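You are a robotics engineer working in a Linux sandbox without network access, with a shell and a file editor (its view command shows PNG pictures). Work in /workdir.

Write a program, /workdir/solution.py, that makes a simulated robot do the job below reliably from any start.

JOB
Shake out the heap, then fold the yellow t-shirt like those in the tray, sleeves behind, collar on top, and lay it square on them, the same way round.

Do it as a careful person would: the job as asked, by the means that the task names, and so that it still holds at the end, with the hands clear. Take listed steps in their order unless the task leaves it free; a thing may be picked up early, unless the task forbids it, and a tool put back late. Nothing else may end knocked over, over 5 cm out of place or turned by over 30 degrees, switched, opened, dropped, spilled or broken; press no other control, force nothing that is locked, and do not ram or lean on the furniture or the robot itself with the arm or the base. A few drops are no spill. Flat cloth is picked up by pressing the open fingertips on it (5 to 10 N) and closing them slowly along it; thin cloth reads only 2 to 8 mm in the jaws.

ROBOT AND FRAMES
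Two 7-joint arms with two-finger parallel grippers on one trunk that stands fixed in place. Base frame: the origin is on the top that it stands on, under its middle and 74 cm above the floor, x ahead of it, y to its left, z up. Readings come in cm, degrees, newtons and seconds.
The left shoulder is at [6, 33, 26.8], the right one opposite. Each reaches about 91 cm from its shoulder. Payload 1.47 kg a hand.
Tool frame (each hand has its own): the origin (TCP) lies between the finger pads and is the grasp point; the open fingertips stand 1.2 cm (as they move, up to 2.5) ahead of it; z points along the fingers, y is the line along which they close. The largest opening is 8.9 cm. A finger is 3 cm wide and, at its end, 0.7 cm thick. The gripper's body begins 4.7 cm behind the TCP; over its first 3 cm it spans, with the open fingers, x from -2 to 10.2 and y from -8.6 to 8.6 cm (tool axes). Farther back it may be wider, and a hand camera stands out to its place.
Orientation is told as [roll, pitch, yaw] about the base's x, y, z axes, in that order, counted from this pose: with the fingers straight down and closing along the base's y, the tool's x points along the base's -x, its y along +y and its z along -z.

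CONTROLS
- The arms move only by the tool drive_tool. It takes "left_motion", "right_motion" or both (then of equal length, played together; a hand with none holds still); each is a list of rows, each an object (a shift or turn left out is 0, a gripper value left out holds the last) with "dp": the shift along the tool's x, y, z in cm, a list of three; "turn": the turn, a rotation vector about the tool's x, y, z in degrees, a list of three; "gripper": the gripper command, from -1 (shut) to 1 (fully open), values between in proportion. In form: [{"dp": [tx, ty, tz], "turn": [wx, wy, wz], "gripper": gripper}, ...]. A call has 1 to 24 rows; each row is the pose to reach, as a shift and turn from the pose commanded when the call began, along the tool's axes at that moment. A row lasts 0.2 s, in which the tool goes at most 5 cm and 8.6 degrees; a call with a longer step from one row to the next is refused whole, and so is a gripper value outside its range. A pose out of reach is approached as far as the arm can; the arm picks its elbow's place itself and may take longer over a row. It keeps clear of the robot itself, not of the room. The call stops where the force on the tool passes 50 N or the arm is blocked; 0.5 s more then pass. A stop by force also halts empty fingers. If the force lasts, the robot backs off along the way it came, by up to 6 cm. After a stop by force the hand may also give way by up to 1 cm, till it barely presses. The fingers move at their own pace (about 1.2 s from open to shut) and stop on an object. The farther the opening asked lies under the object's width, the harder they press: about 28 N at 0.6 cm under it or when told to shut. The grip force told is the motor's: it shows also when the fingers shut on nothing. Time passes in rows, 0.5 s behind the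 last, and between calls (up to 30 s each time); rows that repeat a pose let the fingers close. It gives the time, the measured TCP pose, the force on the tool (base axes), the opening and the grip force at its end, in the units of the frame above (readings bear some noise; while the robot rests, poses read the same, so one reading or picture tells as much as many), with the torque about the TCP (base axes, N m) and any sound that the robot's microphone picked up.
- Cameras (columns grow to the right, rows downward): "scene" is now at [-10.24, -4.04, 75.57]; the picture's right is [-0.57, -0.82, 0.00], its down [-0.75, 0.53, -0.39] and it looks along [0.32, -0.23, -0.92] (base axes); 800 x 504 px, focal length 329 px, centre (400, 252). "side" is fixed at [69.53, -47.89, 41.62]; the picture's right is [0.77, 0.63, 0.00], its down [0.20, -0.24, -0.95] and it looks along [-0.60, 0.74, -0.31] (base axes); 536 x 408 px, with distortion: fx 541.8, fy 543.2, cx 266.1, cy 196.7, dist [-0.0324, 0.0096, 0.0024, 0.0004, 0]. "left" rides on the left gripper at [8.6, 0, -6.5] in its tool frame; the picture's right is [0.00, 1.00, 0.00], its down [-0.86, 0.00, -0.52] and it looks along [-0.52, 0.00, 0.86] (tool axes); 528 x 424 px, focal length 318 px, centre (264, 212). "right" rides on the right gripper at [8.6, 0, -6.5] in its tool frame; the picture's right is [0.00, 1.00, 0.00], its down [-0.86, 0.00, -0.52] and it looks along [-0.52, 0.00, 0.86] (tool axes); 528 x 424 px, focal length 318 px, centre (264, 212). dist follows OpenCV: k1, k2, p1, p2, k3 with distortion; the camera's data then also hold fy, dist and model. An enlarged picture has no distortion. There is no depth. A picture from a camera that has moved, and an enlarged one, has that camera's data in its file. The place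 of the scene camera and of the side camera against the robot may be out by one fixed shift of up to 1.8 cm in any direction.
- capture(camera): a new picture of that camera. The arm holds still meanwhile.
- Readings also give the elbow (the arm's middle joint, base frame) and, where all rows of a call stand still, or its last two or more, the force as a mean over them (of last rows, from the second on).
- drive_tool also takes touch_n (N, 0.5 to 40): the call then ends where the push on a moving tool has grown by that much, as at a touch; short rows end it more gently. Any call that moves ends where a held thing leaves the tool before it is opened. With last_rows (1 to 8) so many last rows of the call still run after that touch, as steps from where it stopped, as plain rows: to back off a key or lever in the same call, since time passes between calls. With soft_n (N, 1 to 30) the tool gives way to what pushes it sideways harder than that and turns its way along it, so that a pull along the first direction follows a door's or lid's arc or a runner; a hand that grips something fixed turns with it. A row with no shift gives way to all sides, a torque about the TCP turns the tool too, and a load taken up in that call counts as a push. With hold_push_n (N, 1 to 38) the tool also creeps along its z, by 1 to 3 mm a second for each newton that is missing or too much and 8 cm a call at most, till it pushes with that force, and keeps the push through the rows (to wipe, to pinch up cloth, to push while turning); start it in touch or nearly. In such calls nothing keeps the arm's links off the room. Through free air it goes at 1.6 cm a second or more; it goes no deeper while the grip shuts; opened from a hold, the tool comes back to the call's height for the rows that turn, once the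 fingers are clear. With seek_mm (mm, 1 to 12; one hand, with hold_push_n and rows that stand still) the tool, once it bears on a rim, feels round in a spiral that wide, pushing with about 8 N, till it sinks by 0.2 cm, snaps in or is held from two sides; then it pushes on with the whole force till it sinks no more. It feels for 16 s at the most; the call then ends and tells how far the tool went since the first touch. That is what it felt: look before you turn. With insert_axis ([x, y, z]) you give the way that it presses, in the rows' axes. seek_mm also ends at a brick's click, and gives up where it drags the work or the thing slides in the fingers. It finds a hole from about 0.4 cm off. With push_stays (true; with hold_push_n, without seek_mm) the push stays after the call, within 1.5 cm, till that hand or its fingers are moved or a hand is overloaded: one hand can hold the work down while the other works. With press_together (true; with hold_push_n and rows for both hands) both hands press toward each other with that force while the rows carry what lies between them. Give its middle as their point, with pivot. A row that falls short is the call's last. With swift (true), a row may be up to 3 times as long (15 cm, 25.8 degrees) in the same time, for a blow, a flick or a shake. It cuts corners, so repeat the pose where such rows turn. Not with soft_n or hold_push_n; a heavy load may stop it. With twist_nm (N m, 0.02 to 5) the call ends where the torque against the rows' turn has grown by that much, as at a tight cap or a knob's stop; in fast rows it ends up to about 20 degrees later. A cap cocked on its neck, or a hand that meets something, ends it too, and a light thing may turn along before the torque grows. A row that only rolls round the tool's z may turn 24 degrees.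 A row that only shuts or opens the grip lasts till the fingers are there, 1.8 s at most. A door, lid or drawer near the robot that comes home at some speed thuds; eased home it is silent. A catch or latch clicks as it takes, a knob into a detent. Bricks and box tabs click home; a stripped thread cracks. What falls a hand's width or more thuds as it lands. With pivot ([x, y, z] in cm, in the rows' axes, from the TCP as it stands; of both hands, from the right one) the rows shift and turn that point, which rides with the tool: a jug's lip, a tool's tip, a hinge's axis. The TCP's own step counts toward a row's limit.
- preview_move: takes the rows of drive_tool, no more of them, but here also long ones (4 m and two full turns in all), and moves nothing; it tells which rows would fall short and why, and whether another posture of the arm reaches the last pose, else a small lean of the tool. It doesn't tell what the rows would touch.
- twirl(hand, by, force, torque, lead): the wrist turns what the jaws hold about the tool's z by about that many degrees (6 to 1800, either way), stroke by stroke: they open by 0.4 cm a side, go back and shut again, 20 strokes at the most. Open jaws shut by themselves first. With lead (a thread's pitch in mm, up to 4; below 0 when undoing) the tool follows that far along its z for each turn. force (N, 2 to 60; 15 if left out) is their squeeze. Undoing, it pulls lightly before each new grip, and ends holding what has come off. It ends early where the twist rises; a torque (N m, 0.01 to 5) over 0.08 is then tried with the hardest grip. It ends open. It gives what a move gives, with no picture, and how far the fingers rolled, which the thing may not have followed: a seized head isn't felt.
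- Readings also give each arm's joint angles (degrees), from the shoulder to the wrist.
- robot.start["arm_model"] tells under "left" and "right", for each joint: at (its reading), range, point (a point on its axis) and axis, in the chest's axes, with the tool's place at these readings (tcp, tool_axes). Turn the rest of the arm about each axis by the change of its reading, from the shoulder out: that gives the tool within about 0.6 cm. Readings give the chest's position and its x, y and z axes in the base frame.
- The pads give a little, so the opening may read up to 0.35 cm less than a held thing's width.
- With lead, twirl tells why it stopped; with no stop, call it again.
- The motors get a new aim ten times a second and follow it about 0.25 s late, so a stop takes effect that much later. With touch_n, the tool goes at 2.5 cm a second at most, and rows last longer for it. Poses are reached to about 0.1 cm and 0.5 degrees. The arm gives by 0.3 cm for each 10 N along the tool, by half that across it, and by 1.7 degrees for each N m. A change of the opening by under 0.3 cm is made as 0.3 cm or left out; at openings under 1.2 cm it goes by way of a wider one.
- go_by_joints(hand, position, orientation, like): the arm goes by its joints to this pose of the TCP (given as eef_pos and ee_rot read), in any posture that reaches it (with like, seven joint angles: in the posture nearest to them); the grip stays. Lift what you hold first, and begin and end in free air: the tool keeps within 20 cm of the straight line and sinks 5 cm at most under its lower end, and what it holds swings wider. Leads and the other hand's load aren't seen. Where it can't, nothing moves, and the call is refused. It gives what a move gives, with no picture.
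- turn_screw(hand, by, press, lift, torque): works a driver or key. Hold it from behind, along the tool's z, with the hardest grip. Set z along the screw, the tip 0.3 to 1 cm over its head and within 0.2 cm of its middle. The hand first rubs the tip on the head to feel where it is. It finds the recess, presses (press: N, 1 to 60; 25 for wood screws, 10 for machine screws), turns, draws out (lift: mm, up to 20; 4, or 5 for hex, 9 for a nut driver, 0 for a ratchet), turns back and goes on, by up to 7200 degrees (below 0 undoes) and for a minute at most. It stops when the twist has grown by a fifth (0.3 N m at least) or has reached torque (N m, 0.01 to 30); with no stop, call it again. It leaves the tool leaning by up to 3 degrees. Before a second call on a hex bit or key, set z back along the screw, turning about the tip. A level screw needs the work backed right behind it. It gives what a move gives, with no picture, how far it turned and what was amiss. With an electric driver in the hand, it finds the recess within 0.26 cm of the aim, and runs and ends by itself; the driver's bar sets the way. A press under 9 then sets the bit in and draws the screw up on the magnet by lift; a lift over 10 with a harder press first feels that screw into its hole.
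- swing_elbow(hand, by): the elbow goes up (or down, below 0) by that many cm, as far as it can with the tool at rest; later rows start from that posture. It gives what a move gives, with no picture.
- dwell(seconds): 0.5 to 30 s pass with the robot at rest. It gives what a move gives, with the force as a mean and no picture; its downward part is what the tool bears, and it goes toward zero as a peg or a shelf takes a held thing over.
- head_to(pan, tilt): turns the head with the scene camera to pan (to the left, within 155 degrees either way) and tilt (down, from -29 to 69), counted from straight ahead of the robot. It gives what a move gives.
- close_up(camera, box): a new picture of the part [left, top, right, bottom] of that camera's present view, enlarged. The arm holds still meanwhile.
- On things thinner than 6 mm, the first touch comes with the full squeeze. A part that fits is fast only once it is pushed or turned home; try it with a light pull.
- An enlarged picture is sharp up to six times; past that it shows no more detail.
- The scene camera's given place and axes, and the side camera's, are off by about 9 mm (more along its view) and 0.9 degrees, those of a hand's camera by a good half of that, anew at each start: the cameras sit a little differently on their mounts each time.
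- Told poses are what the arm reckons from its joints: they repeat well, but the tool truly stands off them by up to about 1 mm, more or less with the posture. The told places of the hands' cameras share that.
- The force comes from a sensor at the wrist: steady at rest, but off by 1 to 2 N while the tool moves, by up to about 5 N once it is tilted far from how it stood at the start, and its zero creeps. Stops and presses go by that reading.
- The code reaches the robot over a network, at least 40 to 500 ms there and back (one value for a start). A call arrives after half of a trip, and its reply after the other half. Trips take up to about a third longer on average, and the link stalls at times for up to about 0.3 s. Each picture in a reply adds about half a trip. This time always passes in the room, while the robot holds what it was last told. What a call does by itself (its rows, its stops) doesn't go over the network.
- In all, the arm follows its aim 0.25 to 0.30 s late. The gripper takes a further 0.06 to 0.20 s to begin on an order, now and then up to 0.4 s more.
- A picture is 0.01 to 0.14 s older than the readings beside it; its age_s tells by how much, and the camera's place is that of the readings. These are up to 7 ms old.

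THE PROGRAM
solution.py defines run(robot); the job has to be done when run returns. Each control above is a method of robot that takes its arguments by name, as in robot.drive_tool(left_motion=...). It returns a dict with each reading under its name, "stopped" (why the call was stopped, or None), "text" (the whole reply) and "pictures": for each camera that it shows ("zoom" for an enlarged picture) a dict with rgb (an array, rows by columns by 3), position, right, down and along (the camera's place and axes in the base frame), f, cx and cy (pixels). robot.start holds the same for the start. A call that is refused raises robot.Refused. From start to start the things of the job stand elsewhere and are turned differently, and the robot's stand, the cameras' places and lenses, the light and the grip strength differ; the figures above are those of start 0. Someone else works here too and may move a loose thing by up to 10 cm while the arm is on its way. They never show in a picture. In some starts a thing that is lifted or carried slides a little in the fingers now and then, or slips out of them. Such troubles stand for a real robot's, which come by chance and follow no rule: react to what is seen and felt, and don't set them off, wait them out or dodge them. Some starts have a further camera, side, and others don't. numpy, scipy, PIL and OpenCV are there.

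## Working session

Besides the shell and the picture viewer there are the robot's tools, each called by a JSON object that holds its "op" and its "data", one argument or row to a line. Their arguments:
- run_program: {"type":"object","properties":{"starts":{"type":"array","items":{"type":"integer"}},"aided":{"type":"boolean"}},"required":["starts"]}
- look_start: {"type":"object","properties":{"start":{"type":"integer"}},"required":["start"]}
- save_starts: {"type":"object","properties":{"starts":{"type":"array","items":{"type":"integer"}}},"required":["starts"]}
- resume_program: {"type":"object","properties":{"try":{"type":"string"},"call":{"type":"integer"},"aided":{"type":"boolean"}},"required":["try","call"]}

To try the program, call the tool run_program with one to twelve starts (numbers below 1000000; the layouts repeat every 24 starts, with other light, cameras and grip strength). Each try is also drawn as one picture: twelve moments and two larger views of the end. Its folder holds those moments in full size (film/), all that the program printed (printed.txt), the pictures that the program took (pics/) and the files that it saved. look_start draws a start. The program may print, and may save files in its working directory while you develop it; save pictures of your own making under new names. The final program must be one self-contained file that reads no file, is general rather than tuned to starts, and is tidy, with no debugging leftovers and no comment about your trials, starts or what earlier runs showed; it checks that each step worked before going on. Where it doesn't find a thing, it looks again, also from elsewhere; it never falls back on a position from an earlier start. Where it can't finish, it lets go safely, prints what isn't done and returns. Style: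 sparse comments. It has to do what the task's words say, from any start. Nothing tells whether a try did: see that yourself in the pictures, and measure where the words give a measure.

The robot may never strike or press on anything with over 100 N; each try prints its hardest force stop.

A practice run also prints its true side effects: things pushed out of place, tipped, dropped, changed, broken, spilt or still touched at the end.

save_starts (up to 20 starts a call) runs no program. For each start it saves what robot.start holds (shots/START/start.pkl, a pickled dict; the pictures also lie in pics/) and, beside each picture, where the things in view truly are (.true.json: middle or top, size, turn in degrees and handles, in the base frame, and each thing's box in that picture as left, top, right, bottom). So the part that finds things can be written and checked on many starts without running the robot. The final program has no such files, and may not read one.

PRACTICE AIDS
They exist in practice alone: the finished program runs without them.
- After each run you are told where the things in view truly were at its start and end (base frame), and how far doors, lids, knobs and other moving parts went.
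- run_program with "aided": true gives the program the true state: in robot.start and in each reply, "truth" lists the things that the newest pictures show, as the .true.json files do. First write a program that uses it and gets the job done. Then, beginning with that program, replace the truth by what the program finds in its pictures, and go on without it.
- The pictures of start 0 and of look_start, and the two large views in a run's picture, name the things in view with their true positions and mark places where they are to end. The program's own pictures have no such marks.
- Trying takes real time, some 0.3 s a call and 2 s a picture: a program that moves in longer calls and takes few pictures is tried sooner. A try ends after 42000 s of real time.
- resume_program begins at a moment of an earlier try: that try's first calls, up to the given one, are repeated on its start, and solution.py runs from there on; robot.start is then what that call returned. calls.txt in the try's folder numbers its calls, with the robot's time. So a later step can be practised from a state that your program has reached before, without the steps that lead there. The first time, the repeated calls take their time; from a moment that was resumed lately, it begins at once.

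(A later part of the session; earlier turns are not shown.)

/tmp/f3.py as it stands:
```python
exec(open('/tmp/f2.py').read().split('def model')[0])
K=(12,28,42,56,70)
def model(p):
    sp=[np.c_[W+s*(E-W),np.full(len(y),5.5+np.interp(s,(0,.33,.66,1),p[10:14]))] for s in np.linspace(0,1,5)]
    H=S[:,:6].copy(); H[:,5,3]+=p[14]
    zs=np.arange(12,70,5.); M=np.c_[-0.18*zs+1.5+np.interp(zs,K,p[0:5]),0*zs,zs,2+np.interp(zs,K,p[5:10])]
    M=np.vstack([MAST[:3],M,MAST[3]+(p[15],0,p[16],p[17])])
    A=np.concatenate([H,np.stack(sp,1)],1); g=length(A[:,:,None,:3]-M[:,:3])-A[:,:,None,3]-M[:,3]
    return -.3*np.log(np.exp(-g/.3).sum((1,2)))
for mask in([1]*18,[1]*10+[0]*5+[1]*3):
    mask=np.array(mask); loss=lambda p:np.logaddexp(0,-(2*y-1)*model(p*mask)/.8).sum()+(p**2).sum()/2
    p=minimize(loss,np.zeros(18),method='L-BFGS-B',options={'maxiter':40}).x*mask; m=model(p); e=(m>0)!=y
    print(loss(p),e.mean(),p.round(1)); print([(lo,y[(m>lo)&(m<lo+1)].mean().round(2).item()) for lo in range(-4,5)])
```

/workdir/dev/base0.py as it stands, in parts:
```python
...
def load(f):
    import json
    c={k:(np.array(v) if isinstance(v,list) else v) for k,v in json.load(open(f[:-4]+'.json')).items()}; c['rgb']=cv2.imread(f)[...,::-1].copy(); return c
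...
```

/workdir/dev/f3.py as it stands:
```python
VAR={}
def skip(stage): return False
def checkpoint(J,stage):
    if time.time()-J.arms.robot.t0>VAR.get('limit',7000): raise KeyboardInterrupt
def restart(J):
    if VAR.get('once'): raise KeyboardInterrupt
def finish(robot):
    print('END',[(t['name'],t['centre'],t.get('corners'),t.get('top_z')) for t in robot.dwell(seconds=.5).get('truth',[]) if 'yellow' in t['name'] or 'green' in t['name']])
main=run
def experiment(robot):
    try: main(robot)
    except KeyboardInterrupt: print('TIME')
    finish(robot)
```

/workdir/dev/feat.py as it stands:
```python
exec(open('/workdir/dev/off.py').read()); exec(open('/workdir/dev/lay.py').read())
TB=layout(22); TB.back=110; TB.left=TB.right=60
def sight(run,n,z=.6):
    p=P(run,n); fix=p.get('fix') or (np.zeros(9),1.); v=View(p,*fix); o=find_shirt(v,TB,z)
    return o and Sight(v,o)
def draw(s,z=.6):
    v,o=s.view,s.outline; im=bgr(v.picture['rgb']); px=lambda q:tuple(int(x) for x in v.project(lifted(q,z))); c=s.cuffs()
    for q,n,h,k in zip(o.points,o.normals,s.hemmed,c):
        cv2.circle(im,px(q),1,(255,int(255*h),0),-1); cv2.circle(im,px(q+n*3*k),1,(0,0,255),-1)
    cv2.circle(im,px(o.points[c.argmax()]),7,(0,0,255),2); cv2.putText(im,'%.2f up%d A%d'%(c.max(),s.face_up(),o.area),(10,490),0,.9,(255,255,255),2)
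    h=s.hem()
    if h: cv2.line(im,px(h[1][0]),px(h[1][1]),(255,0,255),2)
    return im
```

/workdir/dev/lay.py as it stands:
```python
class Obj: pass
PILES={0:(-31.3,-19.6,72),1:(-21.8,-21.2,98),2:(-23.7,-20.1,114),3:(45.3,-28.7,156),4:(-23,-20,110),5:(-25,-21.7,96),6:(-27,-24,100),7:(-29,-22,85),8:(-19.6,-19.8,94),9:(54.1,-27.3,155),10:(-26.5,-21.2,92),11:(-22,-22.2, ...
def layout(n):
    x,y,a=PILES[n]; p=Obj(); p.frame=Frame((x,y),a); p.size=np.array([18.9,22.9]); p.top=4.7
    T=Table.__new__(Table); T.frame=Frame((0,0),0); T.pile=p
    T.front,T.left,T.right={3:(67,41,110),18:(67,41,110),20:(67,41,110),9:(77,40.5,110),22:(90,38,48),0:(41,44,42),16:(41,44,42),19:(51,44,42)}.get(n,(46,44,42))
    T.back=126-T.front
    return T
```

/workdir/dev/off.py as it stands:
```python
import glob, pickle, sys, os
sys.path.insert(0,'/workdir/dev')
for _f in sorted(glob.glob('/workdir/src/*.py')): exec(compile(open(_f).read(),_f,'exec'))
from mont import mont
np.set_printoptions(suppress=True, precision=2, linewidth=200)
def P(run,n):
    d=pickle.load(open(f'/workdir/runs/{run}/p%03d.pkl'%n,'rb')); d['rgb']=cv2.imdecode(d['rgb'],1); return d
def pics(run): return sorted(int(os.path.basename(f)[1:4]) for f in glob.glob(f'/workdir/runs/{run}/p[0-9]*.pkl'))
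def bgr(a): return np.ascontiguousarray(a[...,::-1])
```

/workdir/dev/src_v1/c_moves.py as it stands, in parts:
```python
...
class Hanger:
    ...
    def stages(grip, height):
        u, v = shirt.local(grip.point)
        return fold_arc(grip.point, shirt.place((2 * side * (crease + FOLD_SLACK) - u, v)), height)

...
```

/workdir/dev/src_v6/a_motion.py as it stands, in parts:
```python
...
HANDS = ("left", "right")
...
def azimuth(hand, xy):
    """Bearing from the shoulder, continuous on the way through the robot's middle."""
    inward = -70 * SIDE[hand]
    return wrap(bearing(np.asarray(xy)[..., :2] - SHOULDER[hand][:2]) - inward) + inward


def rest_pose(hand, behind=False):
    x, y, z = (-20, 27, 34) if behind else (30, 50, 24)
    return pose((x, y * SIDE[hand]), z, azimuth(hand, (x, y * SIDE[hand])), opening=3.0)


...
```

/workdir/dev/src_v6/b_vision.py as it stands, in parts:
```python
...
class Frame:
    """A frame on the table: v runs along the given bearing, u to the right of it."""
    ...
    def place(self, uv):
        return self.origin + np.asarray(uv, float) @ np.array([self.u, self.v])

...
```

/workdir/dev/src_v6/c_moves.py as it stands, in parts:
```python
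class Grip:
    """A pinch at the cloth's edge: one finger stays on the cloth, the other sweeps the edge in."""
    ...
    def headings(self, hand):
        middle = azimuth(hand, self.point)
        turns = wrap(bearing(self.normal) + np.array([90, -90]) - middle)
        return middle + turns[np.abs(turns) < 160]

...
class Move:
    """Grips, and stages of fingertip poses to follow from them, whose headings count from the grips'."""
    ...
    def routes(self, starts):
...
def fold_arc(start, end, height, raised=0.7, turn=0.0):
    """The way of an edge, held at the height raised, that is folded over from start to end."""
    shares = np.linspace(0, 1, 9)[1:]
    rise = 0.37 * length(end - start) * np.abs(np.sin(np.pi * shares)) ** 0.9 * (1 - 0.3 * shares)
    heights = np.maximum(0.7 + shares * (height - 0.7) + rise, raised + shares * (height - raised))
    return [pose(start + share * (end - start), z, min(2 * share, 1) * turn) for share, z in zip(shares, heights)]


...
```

```bash
cd /workdir && cat dev/mock.py | head -90; cat dev/ed.py; python3 - <<'E'
import pickle
s=pickle.load(open('shots/0/start.pkl','rb'))
for j in s['arm_model']['right']['joints'] if 'joints' in s['arm_model']['right'] else []: print(j['range'])
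print(list(s['arm_model']['right'].keys()))
E
for r in 030_start27 030_start44 030_start18 030_start57 030_start46 039_start345 039_start354 039_start356 039_start358; do echo $r; awk '/STAGE fold_in_half/{f=1} f&&/^fit|take margin/{print; n++} n>=2{exit}' runs/$r/log.txt | cut -c1-220; done
```

```text
# smoke test: kinematic robot, synthetic outlines for the folding stages
exec(open('/workdir/dev/feat.py').read()); exec(open('/workdir/dev/f3.py').read())
import time
def checkpoint(J,s): pass
class Mock:
    class Refused(Exception): pass
    def __init__(s):
        s.st=pickle.load(open('/workdir/shots/7/start.pkl','rb')); s.start=dict(s.st); s.pan=0; s.n=0; s.h={h:180*-SIDE[h] for h in HANDS}
    def r(s): return dict(s.st,text='',stopped=None)
    def set(s,h,p,A):
        s.st[h+'_eef_pos']=p; s.st[h+'_ee_rot']=Rotation.from_matrix(A@TOOL_DOWN).as_euler('xyz',degrees=True); s.h[h]+=wrap(bearing(A[:,0])-s.h[h])
        s.st[h+'_joint angles']=[0]*6+[SIDE[h]*(s.h[h]-azimuth(h,p))]
    def drive_tool(s,**k):
        s.n+=1
        for h in HANDS:
            if h+'_motion' in k:
                A=Rotation.from_euler('xyz',s.st[h+'_ee_rot'],degrees=True).as_matrix()@TOOL_DOWN; p=np.array(s.st[h+'_eef_pos']); m=k[h+'_motion']; assert len(m)<=24
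                d=np.diff([[0,0,0]]+[r['dp'] for r in m],axis=0); R=Rotation.from_rotvec([[0,0,0]]+[r['turn'] for r in m],degrees=True); f=3 if k.get('swift') else 1
                assert length(d).max()<5*f and np.degrees((R[:-1].inv()*R[1:]).magnitude()).max()<8.6*f
                for r in m[:1] if k.get('touch_n',9)<5 else m: s.set(h,p+A@r['dp'],A@Rotation.from_rotvec(r['turn'],degrees=True).as_matrix()); s.st[h+'_width']=max((r['gripper']+1)*4.45,.7)
        return dict(s.r(),stopped='slip' if s.n in FAIL or k.get('touch_n',9)<5 else None)
    def head_to(s,pan,tilt): s.pan=pan; return s.r()
    def capture(s,camera): return {'pictures':{'scene':P('024_start7',{0:26,155:74,-155:21}[s.pan])}}
    def close_up(s,camera,box): return {'pictures':{'zoom':P('024_start7',{0:27,155:75,-155:22}[s.pan])}}
    def __getattr__(s,n): return lambda **k:s.r()
FAIL=[int(x) for x in sys.argv[1:]]
seq=[27,38,48,62,62]
def see(J,z=.6,near=None):
    if seq: return sight('024_start7',seq.pop(0))
    v=sight('024_start7',75).view; see.n+=1; M=SHIRT.copy()
    if see.n>3: M[:,0]=np.maximum(M[:,0],-9.6)
    if see.n>4: M[:,0]=np.minimum(M[:,0],9.6)
    if see.n>6: M[:,1]=np.maximum(M[:,1],21)
    return Sight(v,Outline((J.table.pile.frame.moved(-32.5) if z>3 else J.shirt or J.spreading).place(M)))
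see.n=0; Job.see=see; Sight.has_moved=lambda *a:False; Head.sight_fingertips=lambda *a:None; Head.misses=lambda *a:[0]
VAR['pat']=1; t=time.time(); main(Mock()); print(time.time()-t)
def sub(f,*pairs):
    p='/workdir/src/'+{'a':'a_motion','b':'b_vision','c':'c_moves','d':'d_job'}[f]+'.py'; s=open(p).read()
    for a,b in zip(pairs[::2],pairs[1::2]):
        if isinstance(a,tuple):
            i=s.index(a[0]); j=s.index(a[1],i+1); s=s[:i]+b+s[j:]
        else:
            assert s.count(a)==1,(s.count(a),a); s=s.replace(a,b)
    open(p,'w').write(s)
['at', 'range', 'point', 'axis', 'slides', 'tcp', 'tool_axes']
030_start27
fit [19.   6.2] -4.559492761256579 0.2409664331912962 0.6138669246419783 [[8.7, 9.2, 9.7, 9.8], [9.8, 10.0, 9.4, 9.4]]
take margin 0.043005024677113944 {'l': array([19.6, 13.2,  2.8, 85.4, -1. , 25.4,  4.8]), 'r': array([18.3, -1.1,  3. , 85.4, -8. ,  0.6,  4.8])}
030_start44
fit [19.3  4.1] -4.410181252269597 0.24887032131523826 0.6663673369494563 [[10.0, 10.4, 10.3, 10.1], [9.2, 9.0, 8.4, 8.3]]
take margin 0.3118054828039316 {'l': array([20. , 12.5,  2.8, 85.6, -1. , 25.4,  4.8]), 'r': array([18.7, -2.5,  3. , 85.6, -8. ,  0.6,  4.8])}
030_start18
fit [19.3 -1.2] 2.7752282184492234 0.2618515386228213 0.677683715537269 [[9.5, 10.2, 10.2, 10.2], [9.6, 9.9, 9.5, 9.6]]
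take margin -0.4145261716143622 {'l': array([18.8,  6.1,  3. , 92.8, -8.3,  6.3,  4.8]), 'r': array([19.6, -8.2,  3. , 92.8, -6. , -0.7,  4.8])}
030_start57
fit [27.4  6.6] -6.991134722876453 0.24656322622239146 0.7289577866210069 [[9.3, 9.9, 10.3, 10.6], [8.5, 8.8, 8.4, 8.1]]
take margin 2.62410076769779 {'l': array([28.1, 13.1,  3. , 83. , -8.5, -4.5,  4.8]), 'r': array([ 26.9,   0.3,   3. , -97. ,   0.7,  -7.2,   4.8])}
030_start46
fit [26.3 12.4] -6.379324614622717 0.16177332874200986 0.7425923930248306 [[10.5, 10.6, 10.6, 10.4], [8.0, 8.0, 7.9, 7.9]]
take margin 2.2844466762279674 {'l': array([27. , 19.9,  2.9, 83.6, -8.9, -8. ,  4.8]), 'r': array([ 25.9,   6.7,   3. , -96.4,   0.7,  -7.3,   4.8])}
039_start345
fit [28.5  5.8] 0.3296647341092191 0.2974909948948451 1.0207315669318706 [[9.0, 9.9, 10.4, 10.5], [8.3, 8.4, 8.5, 8.6]]
take margin 2.0507697041074486 {'l': array([28.5, 12.3,  3. , 90.3, -6. , -0.1,  4.8]), 'r': array([ 28.5,   0.1,   3. , -89.7,  -6. ,  -0.1,   4.8])}
039_start354
fit [19.2 -1.1] 1.343379538142905 0.20619855835605105 0.6082444706745945 [[8.5, 9.7, 9.9, 9.9], [9.8, 10.0, 10.1, 10.3]]
take margin -0.34782862663269043 {'l': array([ 19. ,   5.1,   3. , -88.7,  -8.2,   6.3,   4.8]), 'r': array([ 19.4,  -8.4,   3. , -88.7,  -6. ,  -0.4,   4.8])}
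039_start356
fit [18.8  5.6] -4.594635324661406 0.3731579169470567 0.8906862013037229 [[8.8, 9.6, 10.2, 10.4], [9.3, 9.3, 9.0, 9.2]]
take margin -0.03794414446219818 {'l': array([19.5, 12.9,  2.8, 85.4, -1. , 25.5,  4.8]), 'r': array([18.2, -1. ,  3. , 85.4, -8. ,  0.6,  4.8])}
039_start358
fit [26.3 13.3] -5.035042481457882 0.2608623554200466 1.0370505596826893 [[8.8, 9.3, 9.8, 10.0], [8.9, 9.1, 8.7, 8.3]]
take margin 2.5510393164712277 {'l': array([26.7, 19.2,  3. , 85. , -8.6, -6.2,  4.8]), 'r': array([ 26. ,   6.6,   3. , -95. ,   0.6,  -7.7,   4.8])}
```

```bash
cd /workdir && cat > dev/hf.py <<'E'
import glob,pickle,sys
exec(''.join(open(f).read() for f in sorted(glob.glob('/workdir/src/*.py'))).replace('np.abs(turns) < 160','np.abs(turns) < 180'))
np.set_printoptions(precision=1,suppress=True,linewidth=200)
print(pickle.load(open('/workdir/shots/0/start.pkl','rb'))['arm_model']['right']['range'])
starts={h:rest_pose(h) for h in HANDS}
for x,y,a in [(19.5,5.7,-5.5),(21,5.7,-5.5),(23,5.7,-5.5),(19.5,5.7,0),(21,5.7,0),(23,5.7,0),(19.5,-1,1),(21,-1,1),(23,-1,1),(19.5,9,0),(21,9,0),(21,9,6),(21,12,6)]:
    sh=Frame((x,y),a); sides={'left':-1,'right':1}
    grips={h:Grip(sh.place((s*6.6,0)),-sh.v,2.6,8) for h,s in sides.items()}
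    arcs={h:fold_arc(grips[h].point,sh.place((s*6.6,41.6)),3) for h,s in sides.items()}
    print(x,y,a)
    for r in sorted(Move(grips,arcs).routes(starts),key=lambda r:r.cost)[:3]:
        print('    m %.1f c %.1f'%(r.margin,r.cost),[np.r_[w[-1][3:6],w[-1][3]-azimuth(h,w[-1])] for h,w in r.stages[2].items()])
E
python3 dev/hf.py 2>&1 | head -70
```

```text
[[-175.0, 175.0], [-116.0, 118.0], [-175.0, 175.0], [-3.0, 181.0], [-175.0, 175.0], [-95.0, 178.0], [-175.0, 175.0]]
19.5 5.7 -5.5
    m 2.0 c 16.9 [array([ 84.5,  -8. ,   0.8, 140.4]), array([ -95.5,  -19. ,    0.1, -164.5])]
    m 0.4 c 31.7 [array([ 84.5,  -5.3,  28.5, 138.8]), array([84.5, -8. ,  0.8, 16.1])]
    m 2.3 c 37.2 [array([-95.5,   6.1,  37.8, -42.5]), array([ -95.5,  -19. ,    0.1, -164.5])]
21 5.7 -5.5
    m 1.8 c 15.7 [array([ 84.5,  -8. ,   0.8, 137.7]), array([ -95.5,  -19. ,    0.1, -162.2])]
    m 0.9 c 26.6 [array([ 84.5,  -5.3,  28.5, 136. ]), array([84.5, -8. ,  0.8, 18.4])]
    m 0.9 c 31.9 [array([-95.5,  -5.3,  28.5, -44. ]), array([ -95.5,  -19. ,    0.1, -162.2])]
23 5.7 -5.5
    m 1.5 c 17.6 [array([ 84.5,  -8. ,   0.8, 134.3]), array([ -95.5,    3.1,    1.4, -158.1])]
    m 1.4 c 24.9 [array([ 84.5,  -5.3,  28.5, 132.6]), array([84.5, -8. ,  0.8, 21.3])]
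    m 1.4 c 30.2 [array([-95.5,  -5.3,  28.5, -47.4]), array([ -95.5,    3.1,    1.4, -158.1])]
19.5 5.7 0
    m 2.0 c 17.1 [array([ 90.,  -6.,   0., 147.]), array([ -90. ,    3. ,    0. , -156.7])]
    m -0.6 c 42.2 [array([-90. ,  -6. ,  15.6, -33.8]), array([ -90. ,    3. ,    0. , -156.7])]
    m -0.6 c 46.1 [array([ 90. ,  -6. ,  15.6, 146.2]), array([90. , -6. ,  0. , 22.7])]
21 5.7 0
    m 2.5 c 14.2 [array([ 90. ,  -6. ,   0. , 144.1]), array([ -90. ,    3. ,    0. , -154.5])]
    m 0.2 c 33.1 [array([ 90. ,  -8. ,  28. , 142.8]), array([90. , -8. ,  0. , 24.9])]
    m 0.2 c 38.1 [array([-90. ,  -8. ,  28. , -37.2]), array([ -90. ,    3. ,    0. , -154.5])]
23 5.7 0
    m 2.3 c 13.4 [array([ 90. ,  -6. ,   0. , 140.7]), array([ -90. ,    3. ,    0. , -151.7])]
    m 0.6 c 29.1 [array([ 90. ,  -8. ,  28. , 139.3]), array([90. , -8. ,  0. , 27.7])]
    m 0.6 c 34.1 [array([-90. ,  -8. ,  28. , -40.7]), array([ -90. ,    3. ,    0. , -151.7])]
19.5 -1 1
    m 3.1 c 21.2 [array([ 91. ,   3. ,  -0.3, 154.4]), array([ -89. ,    3. ,   -0.3, -150.2])]
    m 0.3 c 44.3 [array([-89. ,   0.6,   8.7, -25.7]), array([ -89. ,    0.6,   -9.3, -150.1])]
    m -0.6 c 47.0 [array([ 91. ,  -8.1,   6.3, 155. ]), array([91. , -6. , -0.3, 29.1])]
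21 -1 1
    m 1.6 c 18.4 [array([ 91. ,   3. ,  -0.3, 152. ]), array([ -89. ,   -6. ,   -0.3, -148.3])]
    m -0.5 c 45.7 [array([ 91. ,  -8.1,   6.1, 152.5]), array([91. , -8. , -0.1, 31.6])]
    m -0.4 c 49.3 [array([-89. ,  -8.1,   6.1, -27.5]), array([ -89. ,   -8. ,   -0.1, -148.4])]
23 -1 1
    m 2.2 c 15.4 [array([ 91. ,   3. ,  -0.3, 148.9]), array([ -89. ,   -6. ,   -0.3, -145.1])]
    m -0.4 c 42.0 [array([-89. , -10. ,  15.6, -30.9]), array([ -89. ,   -8. ,   -0.1, -145.2])]
    m -0.4 c 44.7 [array([ 91. , -10. ,  15.6, 149.1]), array([91. , -8. , -0.1, 34.8])]
19.5 9 0
    m 2.4 c 21.7 [array([ 90. ,   3. ,   0. , 141.5]), array([ -90. ,    3. ,    0. , -158.7])]
    m -0.9 c 47.6 [array([ 90. ,  -1. ,  24.2, 140.3]), array([90. , -8. ,  0. , 20.7])]
    m 0.0 c 50.0 [array([-90. ,  -1. ,  24.2, -39.7]), array([ -90. ,    3. ,    0. , -158.7])]
21 9 0
    m 1.5 c 20.0 [array([ 90. ,  -6. ,   0. , 139.3]), array([ -90. ,    3. ,    0. , -156.6])]
    m 0.7 c 36.0 [array([ 90. ,  -1. ,  24.2, 137.3]), array([90. , -8. ,  0. , 22.8])]
    m 0.7 c 39.8 [array([-90. ,  -1. ,  24.2, -42.7]), array([ -90. ,    3. ,    0. , -156.6])]
21 9 6
    m 1.8 c 17.5 [array([ 96. ,  -5.9,  -1.6, 146.8]), array([ -84. ,    3.1,   -1.6, -149.7])]
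    m -0.6 c 44.4 [array([-84. ,  -9.8,  17. , -34.1]), array([ -84. ,   -5.9,   -1.6, -150.1])]
    m -0.6 c 47.8 [array([ 96. ,  -9.8,  17. , 145.9]), array([96. , -5.9, -1.6, 29.9])]
21 12 6
    m 0.9 c 24.1 [array([ 96. ,  -7.2,  -7.8, 142. ]), array([ -84. ,   -7.4,   -6.5, -151.8])]
    m -0.7 c 51.8 [array([-84. ,  -5.9,  -1.6, -38.6]), array([ -84. ,    0.7,  -10.6, -151.3])]
    m -0.7 c 59.1 [array([ 96. ,  -5.9,  -1.6, 141.4]), array([96. , -7.2, -7.8, 28.2])]
```

```bash
cd /workdir && awk '/^#110 /,/^#141 /' runs/039_start354/log.txt | cut -c1-300 | head -90
```

```text
#110 close_up [] {'camera': 'scene', 'box': [270, 153, 527, 316]} T2279 t None  
SEE
packet [41.1 -0.9] 1.9558234203989293 [20.3 43.6] 0.9260363407871334
fit [19.2 -1.1] 1.343379538142905 0.20619855835605105 0.6082444706745945 [[8.5, 9.7, 9.9, 9.9], [9.8, 10.0, 10.1, 10.3]]
#111 preview_move [17] {} T2281 t None  every row is in reach
#112 preview_move [17] {} T2282 t None  every row is in reach
take margin -0.34782862663269043 {'l': array([ 19. ,   5.1,   3. , -88.7,  -8.2,   6.3,   4.8]), 'r': array([ 19.4,  -8.4,   3. , -88.7,  -6. ,  -0.4,   4.8])}
#113 drive_tool [12] {'swift': True} T2295 t 148.2  
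     l [19.2, 5.51, 13.95] [-7.3, 18.2, 91.6] [-0.1, 0.4, 0.1] 4.63 0.1 [ 63 -41   2 174   4  27 -26]
     r [19.55, -8.52, 13.96] [-1.8, -6.5, 91.1] [0.0, 0.6, 0.0] 4.68 0.2 [ 14 -52  48 164  46  60 114]
#114 capture [] {'camera': 'scene'} T2296 t None  
#115 drive_tool [1] {'swift': True} T2300 t 149.3  
     l [19.29, 5.45, 6.47] [1.5, 15.2, 91.4] [-0.1, 0.1, 0.3] 4.63 0.1 [ 76 -19 -15 172  15  14 -42]
     r [19.62, -8.64, 6.46] [-1.8, -6.5, 91.3] [-0.2, 0.6, 0.1] 4.68 0.1 [ 11 -36  61 168  57  39 109]
#116 capture [] {'camera': 'scene'} T2301 t None  
#117 drive_tool [3] {'touch_n': 12} T2317 t 151.8 stopped in row 3 (left hand): the force on the tool changed by as much as was asked (hand on the other arm); the commanded pose now lies on the row's line, as far along as the tool got 
     l [19.09, 5.56, 4.26] [-5.9, 9.4, 91.8] [-0.1, 0.3, 0.0] 4.63 0.0 [ 59 -12   7 172  -3   9 -20]
     r [19.33, -8.93, 4.04] [-5.7, -2.1, 91.6] [0.0, 0.3, 0.1] 4.68 0.0 [ 19 -22  57 170  37  23 128]
     ! stopped in row 3 (left hand): the force on the tool changed by as much as was asked (hand on the other arm); the commanded pose now lies on the row's line, as far along as the tool got
#118 drive_tool [8] {'hold_push_n': 6} T2357 t 154.1  
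     l [21.49, 5.65, 3.47] [-5.8, 9.9, 91.9] [1.9, 8.8, 0.1] 0.0 21.7 [ 57  -7   3 170  -2   6 -25]
     r [21.87, -8.56, 3.25] [-5.9, -2.7, 91.9] [-2.1, -8.1, 3.8] 0.19 22.7 [ 10 -15  59 168  31  17 127]
     T [[[21.4, -5.0, 1.7], [21.0, 1.8, 2.0], [51.8, -1.2, 1.7], [51.3, -5.8, 2.2]], [62.6, -0.4, 0.4], 0.55, 2.9]
Trying again: the cloth is not in the fingers.
#119 preview_move [5] {} T2362 t None  every row is in reach
#120 drive_tool [9] {} T2416 t 156.8  
     l [22.3, 5.77, 14.5] [13.8, 23.4, 91.5] [0.1, 0.2, 0.2] 1.85 0.0 [ 67 -31 -23 163  23  40 -62]
     T [[[21.3, -5.1, 1.6], [20.9, 1.8, 1.9], [51.8, -1.2, 1.7], [51.3, -5.8, 2.2]], [62.6, -0.4, 0.4], 0.55, 2.9]
#121 preview_move [5] {} T2418 t None  every row is in reach
#122 drive_tool [7] {} T2444 t 158.9  
     r [22.29, -8.64, 14.36] [5.9, -7.0, 91.7] [-0.4, 0.3, -0.1] 2.04 0.1 [ 15 -36  36 158  35  57 112]
     T [[[21.0, -5.1, 1.9], [20.9, 1.8, 1.9], [51.8, -1.2, 1.7], [51.3, -5.8, 2.2]], [62.6, -0.4, 0.4], 0.56, 2.9]
#123 drive_tool [12] {'swift': True} T2452 t 162.0  
     l [29.87, 50.05, 24.01] [0.3, 0.1, -144.4] [-0.2, 0.4, 0.2] 2.88 0.0 [ -3 -41 -27 146 -18  72  18]
     r [30.05, -50.05, 24.15] [0.3, -0.1, 144.4] [0.1, -0.4, 0.4] 2.95 0.0 [-13 -38 -18 146 -12  71  12]
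#124 go_by_joints [] {'hand': 'left'} T2455 t 163.4  
     l [30.01, 49.96, 23.96] [0.1, 0.0, -144.6] [-0.3, 0.4, 0.2] 2.88 0.0 [-30 -36  -5 147  -3  69   3]
STAGE fold_in_half
#125 capture [] {'camera': 'scene'} T2456 t None  
#126 close_up [] {'camera': 'scene', 'box': [271, 153, 526, 314]} T2457 t None  
SEE
packet [41.3 -0.9] 1.9032939833732838 [20.4 43.4] 0.9262542755667835
fit [19.5 -1.2] 1.5135637076450454 0.29705461728841004 0.84373515806076 [[8.7, 9.8, 9.9, 9.9], [9.8, 10.0, 10.2, 10.3]]
#127 preview_move [17] {} T2459 t None  every row is in reach
#128 preview_move [17] {} T2459 t None  every row is in reach
take margin 0.32035078092559327 {'l': array([ 19.5,   5.3,   3. , -88.5,   0.6,   8.6,   4.8]), 'r': array([ 19.9,  -8.7,   3. , -88.5,   0.6,  -9.4,   4.8])}
#129 drive_tool [12] {'swift': True} T2466 t 167.1  
     l [19.42, 5.71, 13.89] [1.1, 15.2, 91.1] [0.2, 0.4, 0.4] 4.75 0.1 [ 45 -37  17 167  30  39 -51]
     r [19.64, -8.58, 13.99] [-2.0, -6.5, 91.5] [0.3, 0.2, 0.1] 4.75 0.0 [ 20 -48  42 164  41  56 118]
#130 capture [] {'camera': 'scene'} T2467 t None  
#131 drive_tool [1] {'swift': True} T2469 t 168.5  
     l [19.75, 5.82, 6.3] [6.8, 24.2, 92.2] [0.1, 0.6, 0.2] 4.75 0.2 [ 65 -17  -2 170  64  18 -88]
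     r [19.86, -8.59, 6.5] [-1.8, -6.6, 91.6] [0.3, 0.2, 0.1] 4.75 0.0 [ 18 -31  53 169  50  34 114]
#132 capture [] {'camera': 'scene'} T2470 t None  
#133 drive_tool [4] {'touch_n': 12} T2485 t 170.8  
     l [19.51, 5.44, 2.98] [1.0, 8.5, 91.1] [-0.1, 0.8, 1.1] 4.75 0.2 [ 50  -6  17 167  27  13 -48]
     r [19.85, -8.7, 3.02] [0.3, -9.5, 91.4] [-0.2, 0.3, 0.4] 4.75 0.1 [ 17 -16  54 170  57  20 105]
     T [[[21.0, -5.1, 1.9], [21.0, 2.0, 1.9], [51.8, -1.2, 1.7], [51.3, -5.8, 2.2]], [62.6, -0.4, 0.4], 0.56, 2.9]
#134 drive_tool [8] {'hold_push_n': 6} T2538 t 173.0  
     l [21.96, 5.34, 2.98] [0.9, 8.6, 91.3] [-1.4, 0.3, 4.6] 0.29 23.1 [ 48  -4  14 165  25  14 -51]
     r [22.24, -8.59, 2.96] [0.6, -9.7, 91.4] [-1.5, 0.3, 6.0] 0.43 7.5 [ 12 -12  52 167  52  18 103]
     T [[[21.5, -4.8, 1.7], [21.1, 2.1, 2.1], [51.8, -1.2, 1.7], [51.3, -5.8, 2.2]], [62.6, -0.4, 0.4], 0.54, 2.9]
widths [0.29, 0.43]
#135 drive_tool [18] {} T2636 t 177.4  
     l [60.85, 7.58, 5.08] [0.4, 27.7, 91.4] [-0.3, 0.2, -0.1] 0.29 28.0 [  28   36  -12  102   50   45 -107]
     r [61.18, -6.94, 5.4] [0.0, 0.3, 91.7] [-0.4, 0.3, -0.1] 0.41 5.9 [ -2  44  34  91 -30  54 131]
     T [[[62.3, -3.3, 2.6], [61.6, 3.4, 3.7], [52.6, -1.6, 1.8], [52.5, -5.9, 1.7]], [62.7, -0.4, 0.4], 0.28, 4.7]
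#136 preview_move [5] {} T2639 t None  every row is in reach
#137 drive_tool [8] {} T2684 t 179.8  
     l [63.26, 7.66, 16.11] [0.8, 28.1, 91.5] [-0.3, 0.4, 0.0] 2.16 0.0 [ 27  30 -14  93  41  58 -96]
     r [63.68, -6.92, 16.43] [-0.1, -0.1, 91.6] [0.0, 0.0, -0.2] 2.33 0.1 [ -1  41  37  78 -24  70 126]
     T [[[62.9, -3.3, 0.5], [63.1, 3.9, 0.7], [52.6, -1.6, 1.8], [52.4, -5.9, 1.7]], [62.7, -0.4, 0.4], 0.28, 4.7]
#138 drive_tool [12] {'swift': True} T2693 t 183.4  
     l [30.17, 50.12, 24.09] [0.0, 0.0, -144.7] [0.0, 0.4, 0.3] 3.07 0.0 [ -2 -40 -27 146 -18  72  17]
     r [29.99, -49.96, 24.05] [0.0, 0.0, 144.5] [0.1, 0.3, -0.1] 2.93 0.0 [-52 -37  14 147   9  70  -8]
#139 go_by_joints [] {'hand': 'left'} T2697 t 185.0  
     l [30.07, 49.97, 23.97] [0.1, 0.0, -144.7] [0.0, 0.5, 0.4] 3.07 0.0 [-30 -36  -5 147  -3  69   3]
STAGE fold_in_half
#140 capture [] {'camera': 'scene'} T2698 t None  
#141 close_up [] {'camera': 'scene', 'box': [324, 150, 470, 241]} T2699 t None  
```

```bash
cd /workdir && cat dev/feat.py dev/tr.py | head -80
```

```text
exec(open('/workdir/dev/off.py').read()); exec(open('/workdir/dev/lay.py').read())
TB=layout(22); TB.back=110; TB.left=TB.right=60
def sight(run,n,z=.6):
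    p=P(run,n); fix=p.get('fix') or (np.zeros(9),1.); v=View(p,*fix); o=find_shirt(v,TB,z)
    return o and Sight(v,o)
def draw(s,z=.6):
    v,o=s.view,s.outline; im=bgr(v.picture['rgb']); px=lambda q:tuple(int(x) for x in v.project(lifted(q,z))); c=s.cuffs()
    for q,n,h,k in zip(o.points,o.normals,s.hemmed,c):
        cv2.circle(im,px(q),1,(255,int(255*h),0),-1); cv2.circle(im,px(q+n*3*k),1,(0,0,255),-1)
    cv2.circle(im,px(o.points[c.argmax()]),7,(0,0,255),2); cv2.putText(im,'%.2f up%d A%d'%(c.max(),s.face_up(),o.area),(10,490),0,.9,(255,255,255),2)
    h=s.hem()
    if h: cv2.line(im,px(h[1][0]),px(h[1][1]),(255,0,255),2)
    return im
# tr.py RUNPREFIX : true packet in the true pile frame at each 'edges' line and the following SEE
exec(open('/workdir/dev/off.py').read())
import re
np.set_printoptions(precision=1)
def rep(r,n,est=None):
    p=P(r,n); T={t['name'].split()[-2]:t for t in p['truth']}
    if 'green' not in T or 'yellow' not in T: return print(r,n,'-')
    g,y=T['green'],T['yellow']; a=g['yaw']+90
    if est is not None: a+=180*round(wrap(est[2]-a)/180)
    F=Frame(g['centre'][:2],a); c=F.local(np.array(y['corners'])[:,:2]); z=np.array(y['corners'])[:,2]
    o=np.lexsort((c[:,0]>0,c[:,1]>0))
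    s=' '.join('(%5.1f %5.1f %.1f)'%(*c[i],z[i]) for i in o)
    print(r[9:].rjust(3),n,s,'neck',F.local(y['neck'][:2]),y['neck'][2],'c',F.local(y['centre'][:2]),y['centre'][2],'top',y['top_z'],'own',F.local(np.array(y['own_corners'])[:,:2]).round().astype(int).tolist(), 'est',F.local(est[:2]),round(wrap(est[2]-a),1))
for d in sorted(glob.glob('/workdir/runs/'+sys.argv[1]+'*'),key=lambda x:int(x.split('start')[1])):
    r=os.path.basename(d); st=0; est=None
    for l in open(d+'/log.txt'):
        if l[0]=='#': n=int(l.split()[0][1:])
        if l.startswith('pile '): est=[float(x) for x in re.findall(r'-?\d+\.?\d*',l)]
        if l.startswith('edges'): rep(r,n,est); st=len(sys.argv)>2
        elif st and l.startswith('SEE'): rep(r,n,est); st=0
```

```bash
cd /workdir && cat dev/plan.py | head -60; grep -h "^pile\|^table" runs/03[059]*/log.txt | awk '/^table/{print p, $0} {p=$0}' | cut -c1-170
```

```text
exec(open('/workdir/dev/off.py').read()); exec(open('/workdir/dev/lay.py').read())
import time
print('layout  F  | drag cuff hem side1 side2 half stack | turn1 turn2')
for n in [int(x) for x in sys.argv[1:]] or (0,1,2,3,4,6,7,9,12,13,14,18,19,20,22,23):
    T=layout(n); b=T.pile.frame.origin[0]<5; t=time.time(); G=Ground(T,b); S,F=G.folding_places(); h1,h2=G.sides; L=G.dragging_line(h1); U=G.turning_place(); t=time.time()-t
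    R={h:rest_pose(h,b) for h in HANDS}; out=[]
    def ev(*ms,st=R):
        r=min((r for m in ms for r in m.routes(st)),key=lambda r:r.cost); out.append('%.1f/%d/%d'%(r.margin,max(length(w[-1][LEAN]) for w in r.stages[1].values()),max(length(w[-1][LEAN]) for w in r.stages[-1].values())))
    ev(dragging(h1,Grip((22,-9),direction(55)) if b else Grip((36,18),direction(145)),L),st={h1:rest_pose(h1),h2:R[h2]})
    g={h1:Grip(L.origin,L.v),h2:Grip(L.place((0,46)),L.v)}; H=Hanger({h:x.point for h,x in g.items()},43,30,S.moved(33)); ev(Move(g,H.lift(-17),H.shake(-17),H.lay(-1)))
    def hem(A,B,o=1,tr=1):
        g={h:Grip(A.place((o*s*13.5,0)),-A.v) for h,s in G.sides.items()}; H=Hanger({h:x.point for h,x in g.items()},27.4,42,Frame(B.moved(1.5).origin,B.angle+180*(tr<0))); return Move(g,H.lift(20*tr),H.shake(20*tr),H.lay(tr))
    ev(hem(S.moved(6),S))
    s=int(np.sign(S.local(F.origin)[0]))
    def side(A,s,hs,d):
        g=dict(zip(hs,[Grip(A.place((s*20.5,29)),s*A.u,1.8),Grip(A.place((s*15.9,3.5)),s*A.u,1.9)]))
        return Move(g,{h:(drawn_fold(x.point,A.place(A.local(x.point)*(-1,1)+(s*20,0)),2,s*d*A.u) if d else fold_arc(x.point,A.place(A.local(x.point)*(-1,1)+(s*20,0)),2)) for h,x in g.items()})
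    ev(side(S,s,HANDS,DRAW),side(S,s,HANDS[::-1],DRAW)); ev(side(F,-s,HANDS,0),side(F,-s,HANDS[::-1],0))
    g={h:Grip(F.place((s*7,0)),-F.v,2.6,8) for h,s in G.sides.items()}; ev(Move(g,{h:fold_arc(x.point,x.point+35*F.v,3) for h,x in g.items()}))
    g={h:Grip(F.place((s*7.3,21.5)),-F.v,4,8) for h,s in G.sides.items()}; p=T.pile
    H=Hanger({h:x.point for h,x in g.items()},14.7,20.5,Frame(p.frame.place((0,-8.7)),p.frame.angle+180)); ev(Move(g,H.peel(-20.5),H.lay(-1,6.5)))
    ev(hem(S,U,1,.75),hem(S,U,1,-.75)); ev(hem(U,S)); ev(hem(U,S,-1))
    print(n,'%.1fs'%t,F.origin,F.angle,L.origin.round(),L.angle,U.origin,U.angle,*out)
pile [-28.4 -22.9] 89.25039896363792 [19.  22.9] table 46.0 84.0 44.0 41.5 place [-24.    7.5] 180.0
pile [-23.5 -21.1] 81.25965177528055 [18.9 22.9] table 41.5 89.0 42.5 43.0 place [-25.5  12. ] 192.0
pile [ 43.2 -32.5] 170.81659489857122 [19.5 22.9] table 67.0 5.0 41.0 93.5 place [21.  -1.5] 0.0
pile [-28.2 -19.5] 117.27819706170445 [19.2 22.8] table 46.5 84.0 45.0 41.0 place [-27.  15.] 198.0
pile [-30.8 -20.5] 72.28956242160262 [19. 23.] table 40.5 89.5 44.5 41.0 place [-24.  12.] 180.0
pile [ 44.8 -28.4] 157.02228773841904 [19.  23.1] table 67.0 5.0 41.0 110.0 place [21.  6.] -6.0
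pile [-20.1 -21.9] 94.1858238503408 [18.9 22.9] table 46.0 84.0 42.5 43.5 place [-24.    7.5] 186.0
pile [-16.3 -24. ] 95.9262559675926 [18.8 22.8] table 46.5 84.5 44.0 42.0 place [-24.   6.] 186.0
pile [ 39.9 -29.8] -157.51161917733748 [19.4 22.8] table 67.0 5.0 40.5 94.0 place [21.   4.5] -6.0
pile [ 31.2 -21.8] 104.7781100642774 [18.8 23. ] table 91.0 5.0 39.0 47.0 place [28.5 13.5] -12.0
pile [ 53.3 -26.8] 156.65660547268777 [18.9 22.9] table 77.5 5.0 41.0 86.5 place [30.  6.] 0.0
pile [-27.3 -22.7] 101.58156431938397 [19.1 22.8] table 45.0 84.0 43.5 42.5 place [-24.    7.5] 186.0
pile [-21.8 -21.8] 99.89695632819168 [18.9 22.8] table 45.0 84.0 43.0 42.5 place [-24.    7.5] 186.0
pile [-24.  -21.9] 115.75665844879384 [19.1 22.8] table 47.5 84.5 44.0 42.0 place [-27.   9.] 204.0
pile [-23.4 -16.9] 114.73918078179281 [19.  22.8] table 46.0 84.5 45.0 40.0 place [-27.   13.5] 192.0
pile [-26.5 -23.3] 95.92010558020007 [19.  22.8] table 46.0 84.0 41.5 45.0 place [-24.    7.5] 186.0
pile [-28.8 -21.3] 85.44467616764021 [19.  22.9] table 46.0 84.5 42.0 43.5 place [-22.5   9. ] 180.0
pile [-27.3 -21.6] 99.33935676560861 [19.1 22.8] table 47.5 84.0 43.0 43.0 place [-24.   9.] 186.0
pile [-21.4 -20.7] 92.32448664132586 [18.9 22.8] table 46.5 84.0 43.0 43.0 place [-24.   9.] 186.0
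pile [-24.6 -18.5] 110.98763796615368 [19.1 22.9] table 45.5 84.0 43.0 42.5 place [-28.5  12. ] 198.0
pile [-17.8 -25. ] 91.30604787359744 [18.8 22.8] table 47.5 84.0 44.0 42.5 place [-22.5   4.5] 180.0
pile [-24.2 -19.7] 117.65222372701628 [19.1 22.8] table 46.0 84.5 43.5 42.5 place [-28.5  10.5] 198.0
pile [-22.7 -17.2] 109.9039701723828 [18.9 22.7] table 52.0 79.0 44.0 41.5 place [-28.5  12. ] 198.0
pile [-21.5 -19.6] 103.22214225757345 [18.9 22.9] table 45.5 84.5 46.0 39.5 place [-25.5   9. ] 192.0
pile [-31. -20.] 72.29870661165427 [19.  22.9] table 39.0 89.0 43.0 42.0 place [-27.   13.5] 186.0
pile [ 44.7 -28.4] 156.9149633267307 [19.1 22.9] table 67.0 5.0 41.0 94.0 place [21.  6.] -6.0
pile [-27.4 -23.2] 101.46391991254619 [19.  22.8] table 46.0 84.0 43.0 43.0 place [-24.    7.5] 186.0
pile [-19.5 -21.3] 94.36493439618293 [18.9 22.8] table 45.0 84.0 44.5 41.0 place [-24.    7.5] 186.0
pile [ 53.3 -26.9] 156.47128057275097 [18.9 22.9] table 77.0 5.0 41.0 88.5 place [30.  6.] 0.0
pile [-15.8 -23.7] 95.90381056132942 [18.9 22.9] table 45.5 84.0 44.5 40.5 place [-24.   6.] 186.0
pile [-28.7 -22.8] 89.5856406805851 [19.1 22.9] table 46.0 84.0 43.5 42.0 place [-24.    7.5] 180.0
pile [-22.8 -21.5] 81.34548026684136 [18.9 23. ] table 42.5 89.0 44.0 41.5 place [-25.5  10.5] 186.0
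pile [ 43.1 -32.7] 170.9356396434286 [19.5 22.9] table 67.0 5.0 41.0 92.5 place [21.  -1.5] 0.0
pile [ 39.6 -29.4] -157.74603292023664 [19.4 22.7] table 67.0 5.0 41.0 93.0 place [21.  6.] -6.0
pile [ 31.2 -21.9] 104.99666135895495 [18.8 22.8] table 91.0 5.0 39.0 110.0 place [28.5 13.5] -12.0
pile [-28.6 -19.2] 116.93789428148246 [19.2 22.7] table 46.0 84.5 44.5 41.5 place [-27.  15.] 198.0
```

```bash
cd /workdir && grep -h "^drawn" runs/039*/log.txt; sed -i 's/^for x,y,a in .*/for x,y,a in [(19.2,-1.1,1.34),(19.5,-1.2,1.5),(21,-1.2,1.5),(22,-1.2,1.5),(22,1.5,0),(22,4.5,0)]:/; s/s\*6.6,0/(-5.9 if s<0 else 7.2),0/' dev/hf.py && python3 dev/hf.py | head -30
```

```text
drawn [-10.   -1.3] -1.9105696378794903
drawn [ 9.3 -0.5] 0.8587622405313384
drawn [-9.3 -0.6] -1.241257811787932
drawn [-9.1 -1.2] -1.0193425465849941
drawn [ 8.9 -0.4] 1.2916468966314563
drawn [-8.9 -0.5] 0.22379468903267252
drawn [-9.1 -0.5] -0.17290774272066756
drawn [-9.8 -1.4] -2.4884384049212827
drawn [ 9.4 -0.4] 1.1991161060433675
drawn [10.2 -0.5] 2.5304584239422714
drawn [ 9.6 -1.2] 9.379350557309587
drawn [-8.9 -0.5] 0.15068065512375028
[[-175.0, 175.0], [-116.0, 118.0], [-175.0, 175.0], [-3.0, 181.0], [-175.0, 175.0], [-95.0, 178.0], [-175.0, 175.0]]
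19.2 -1.1 1.34
    m 1.4 c 21.1 [array([ 91.3,   3. ,  -0.4, 156. ]), array([ -88.7,    3. ,   -0.4, -149.7])]
    m -0.4 c 43.4 [array([-88.7,  -8.2,   6.3, -23.5]), array([ -88.7,   -6. ,   -0.4, -150.3])]
    m -0.6 c 48.8 [array([ 91.3,  -6. ,  15.2, 156.1]), array([91.3, -6. , -0.4, 29.7])]
19.5 -1.2 1.5
    m 1.4 c 19.8 [array([ 91.5,   3. ,  -0.4, 155.7]), array([ -88.5,   -6. ,   -0.4, -149.5])]
    m -0.4 c 43.2 [array([-88.5,  -8.2,   6.3, -23.7]), array([ -88.5,   -6. ,   -0.4, -149.5])]
    m -0.6 c 48.4 [array([ 91.5,  -8.2,   6.3, 156.3]), array([91.5, -6. , -0.4, 30.5])]
21 -1.2 1.5
    m 1.9 c 17.1 [array([ 91.5,   3. ,  -0.4, 153.3]), array([ -88.5,   -6. ,   -0.4, -146.9])]
    m -0.4 c 45.9 [array([-88.5,   0.6,   8.6, -26.8]), array([ -88.5,    0.6,   -9.4, -146. ])]
    m -0.5 c 46.5 [array([ 91.5,  -8.2,   6.3, 153.8]), array([91.5, -8. , -0.2, 33. ])]
22 -1.2 1.5
    m 2.2 c 15.6 [array([ 91.5,   3. ,  -0.4, 151.8]), array([ -88.5,   -6. ,   -0.4, -145.2])]
    m -0.5 c 43.1 [array([-88.5,  -8.2,   6. , -27.8]), array([ -88.5,   -8. ,   -0.2, -145.3])]
    m -0.5 c 47.2 [array([ 91.5, -10. ,  15.6, 152. ]), array([91.5, -8. , -0.2, 34.7])]
22 1.5 0
    m 1.6 c 18.4 [array([ 90. ,  -6. ,   0. , 148.1]), array([ -90. ,    3. ,    0. , -149.1])]
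    m -0.1 c 39.7 [array([ 90. ,  -8. ,  28. , 147.1]), array([90. , -8. ,  0. , 30.2])]
    m -0.1 c 41.7 [array([-90. ,  -8. ,  28. , -32.9]), array([ -90. ,   -6. ,    0. , -149.7])]
22 4.5 0
    m 2.3 c 15.1 [array([ 90. ,  -6. ,   0. , 144.8]), array([ -90. ,    3. ,    0. , -151.7])]
    m 0.1 c 34.2 [array([ 90. ,  -8. ,  28. , 143.6]), array([90. , -8. ,  0. , 27.7])]
    m 0.1 c 38.2 [array([-90. ,  -8. ,  28. , -36.4]), array([ -90. ,    3. ,    0. , -151.7])]
```

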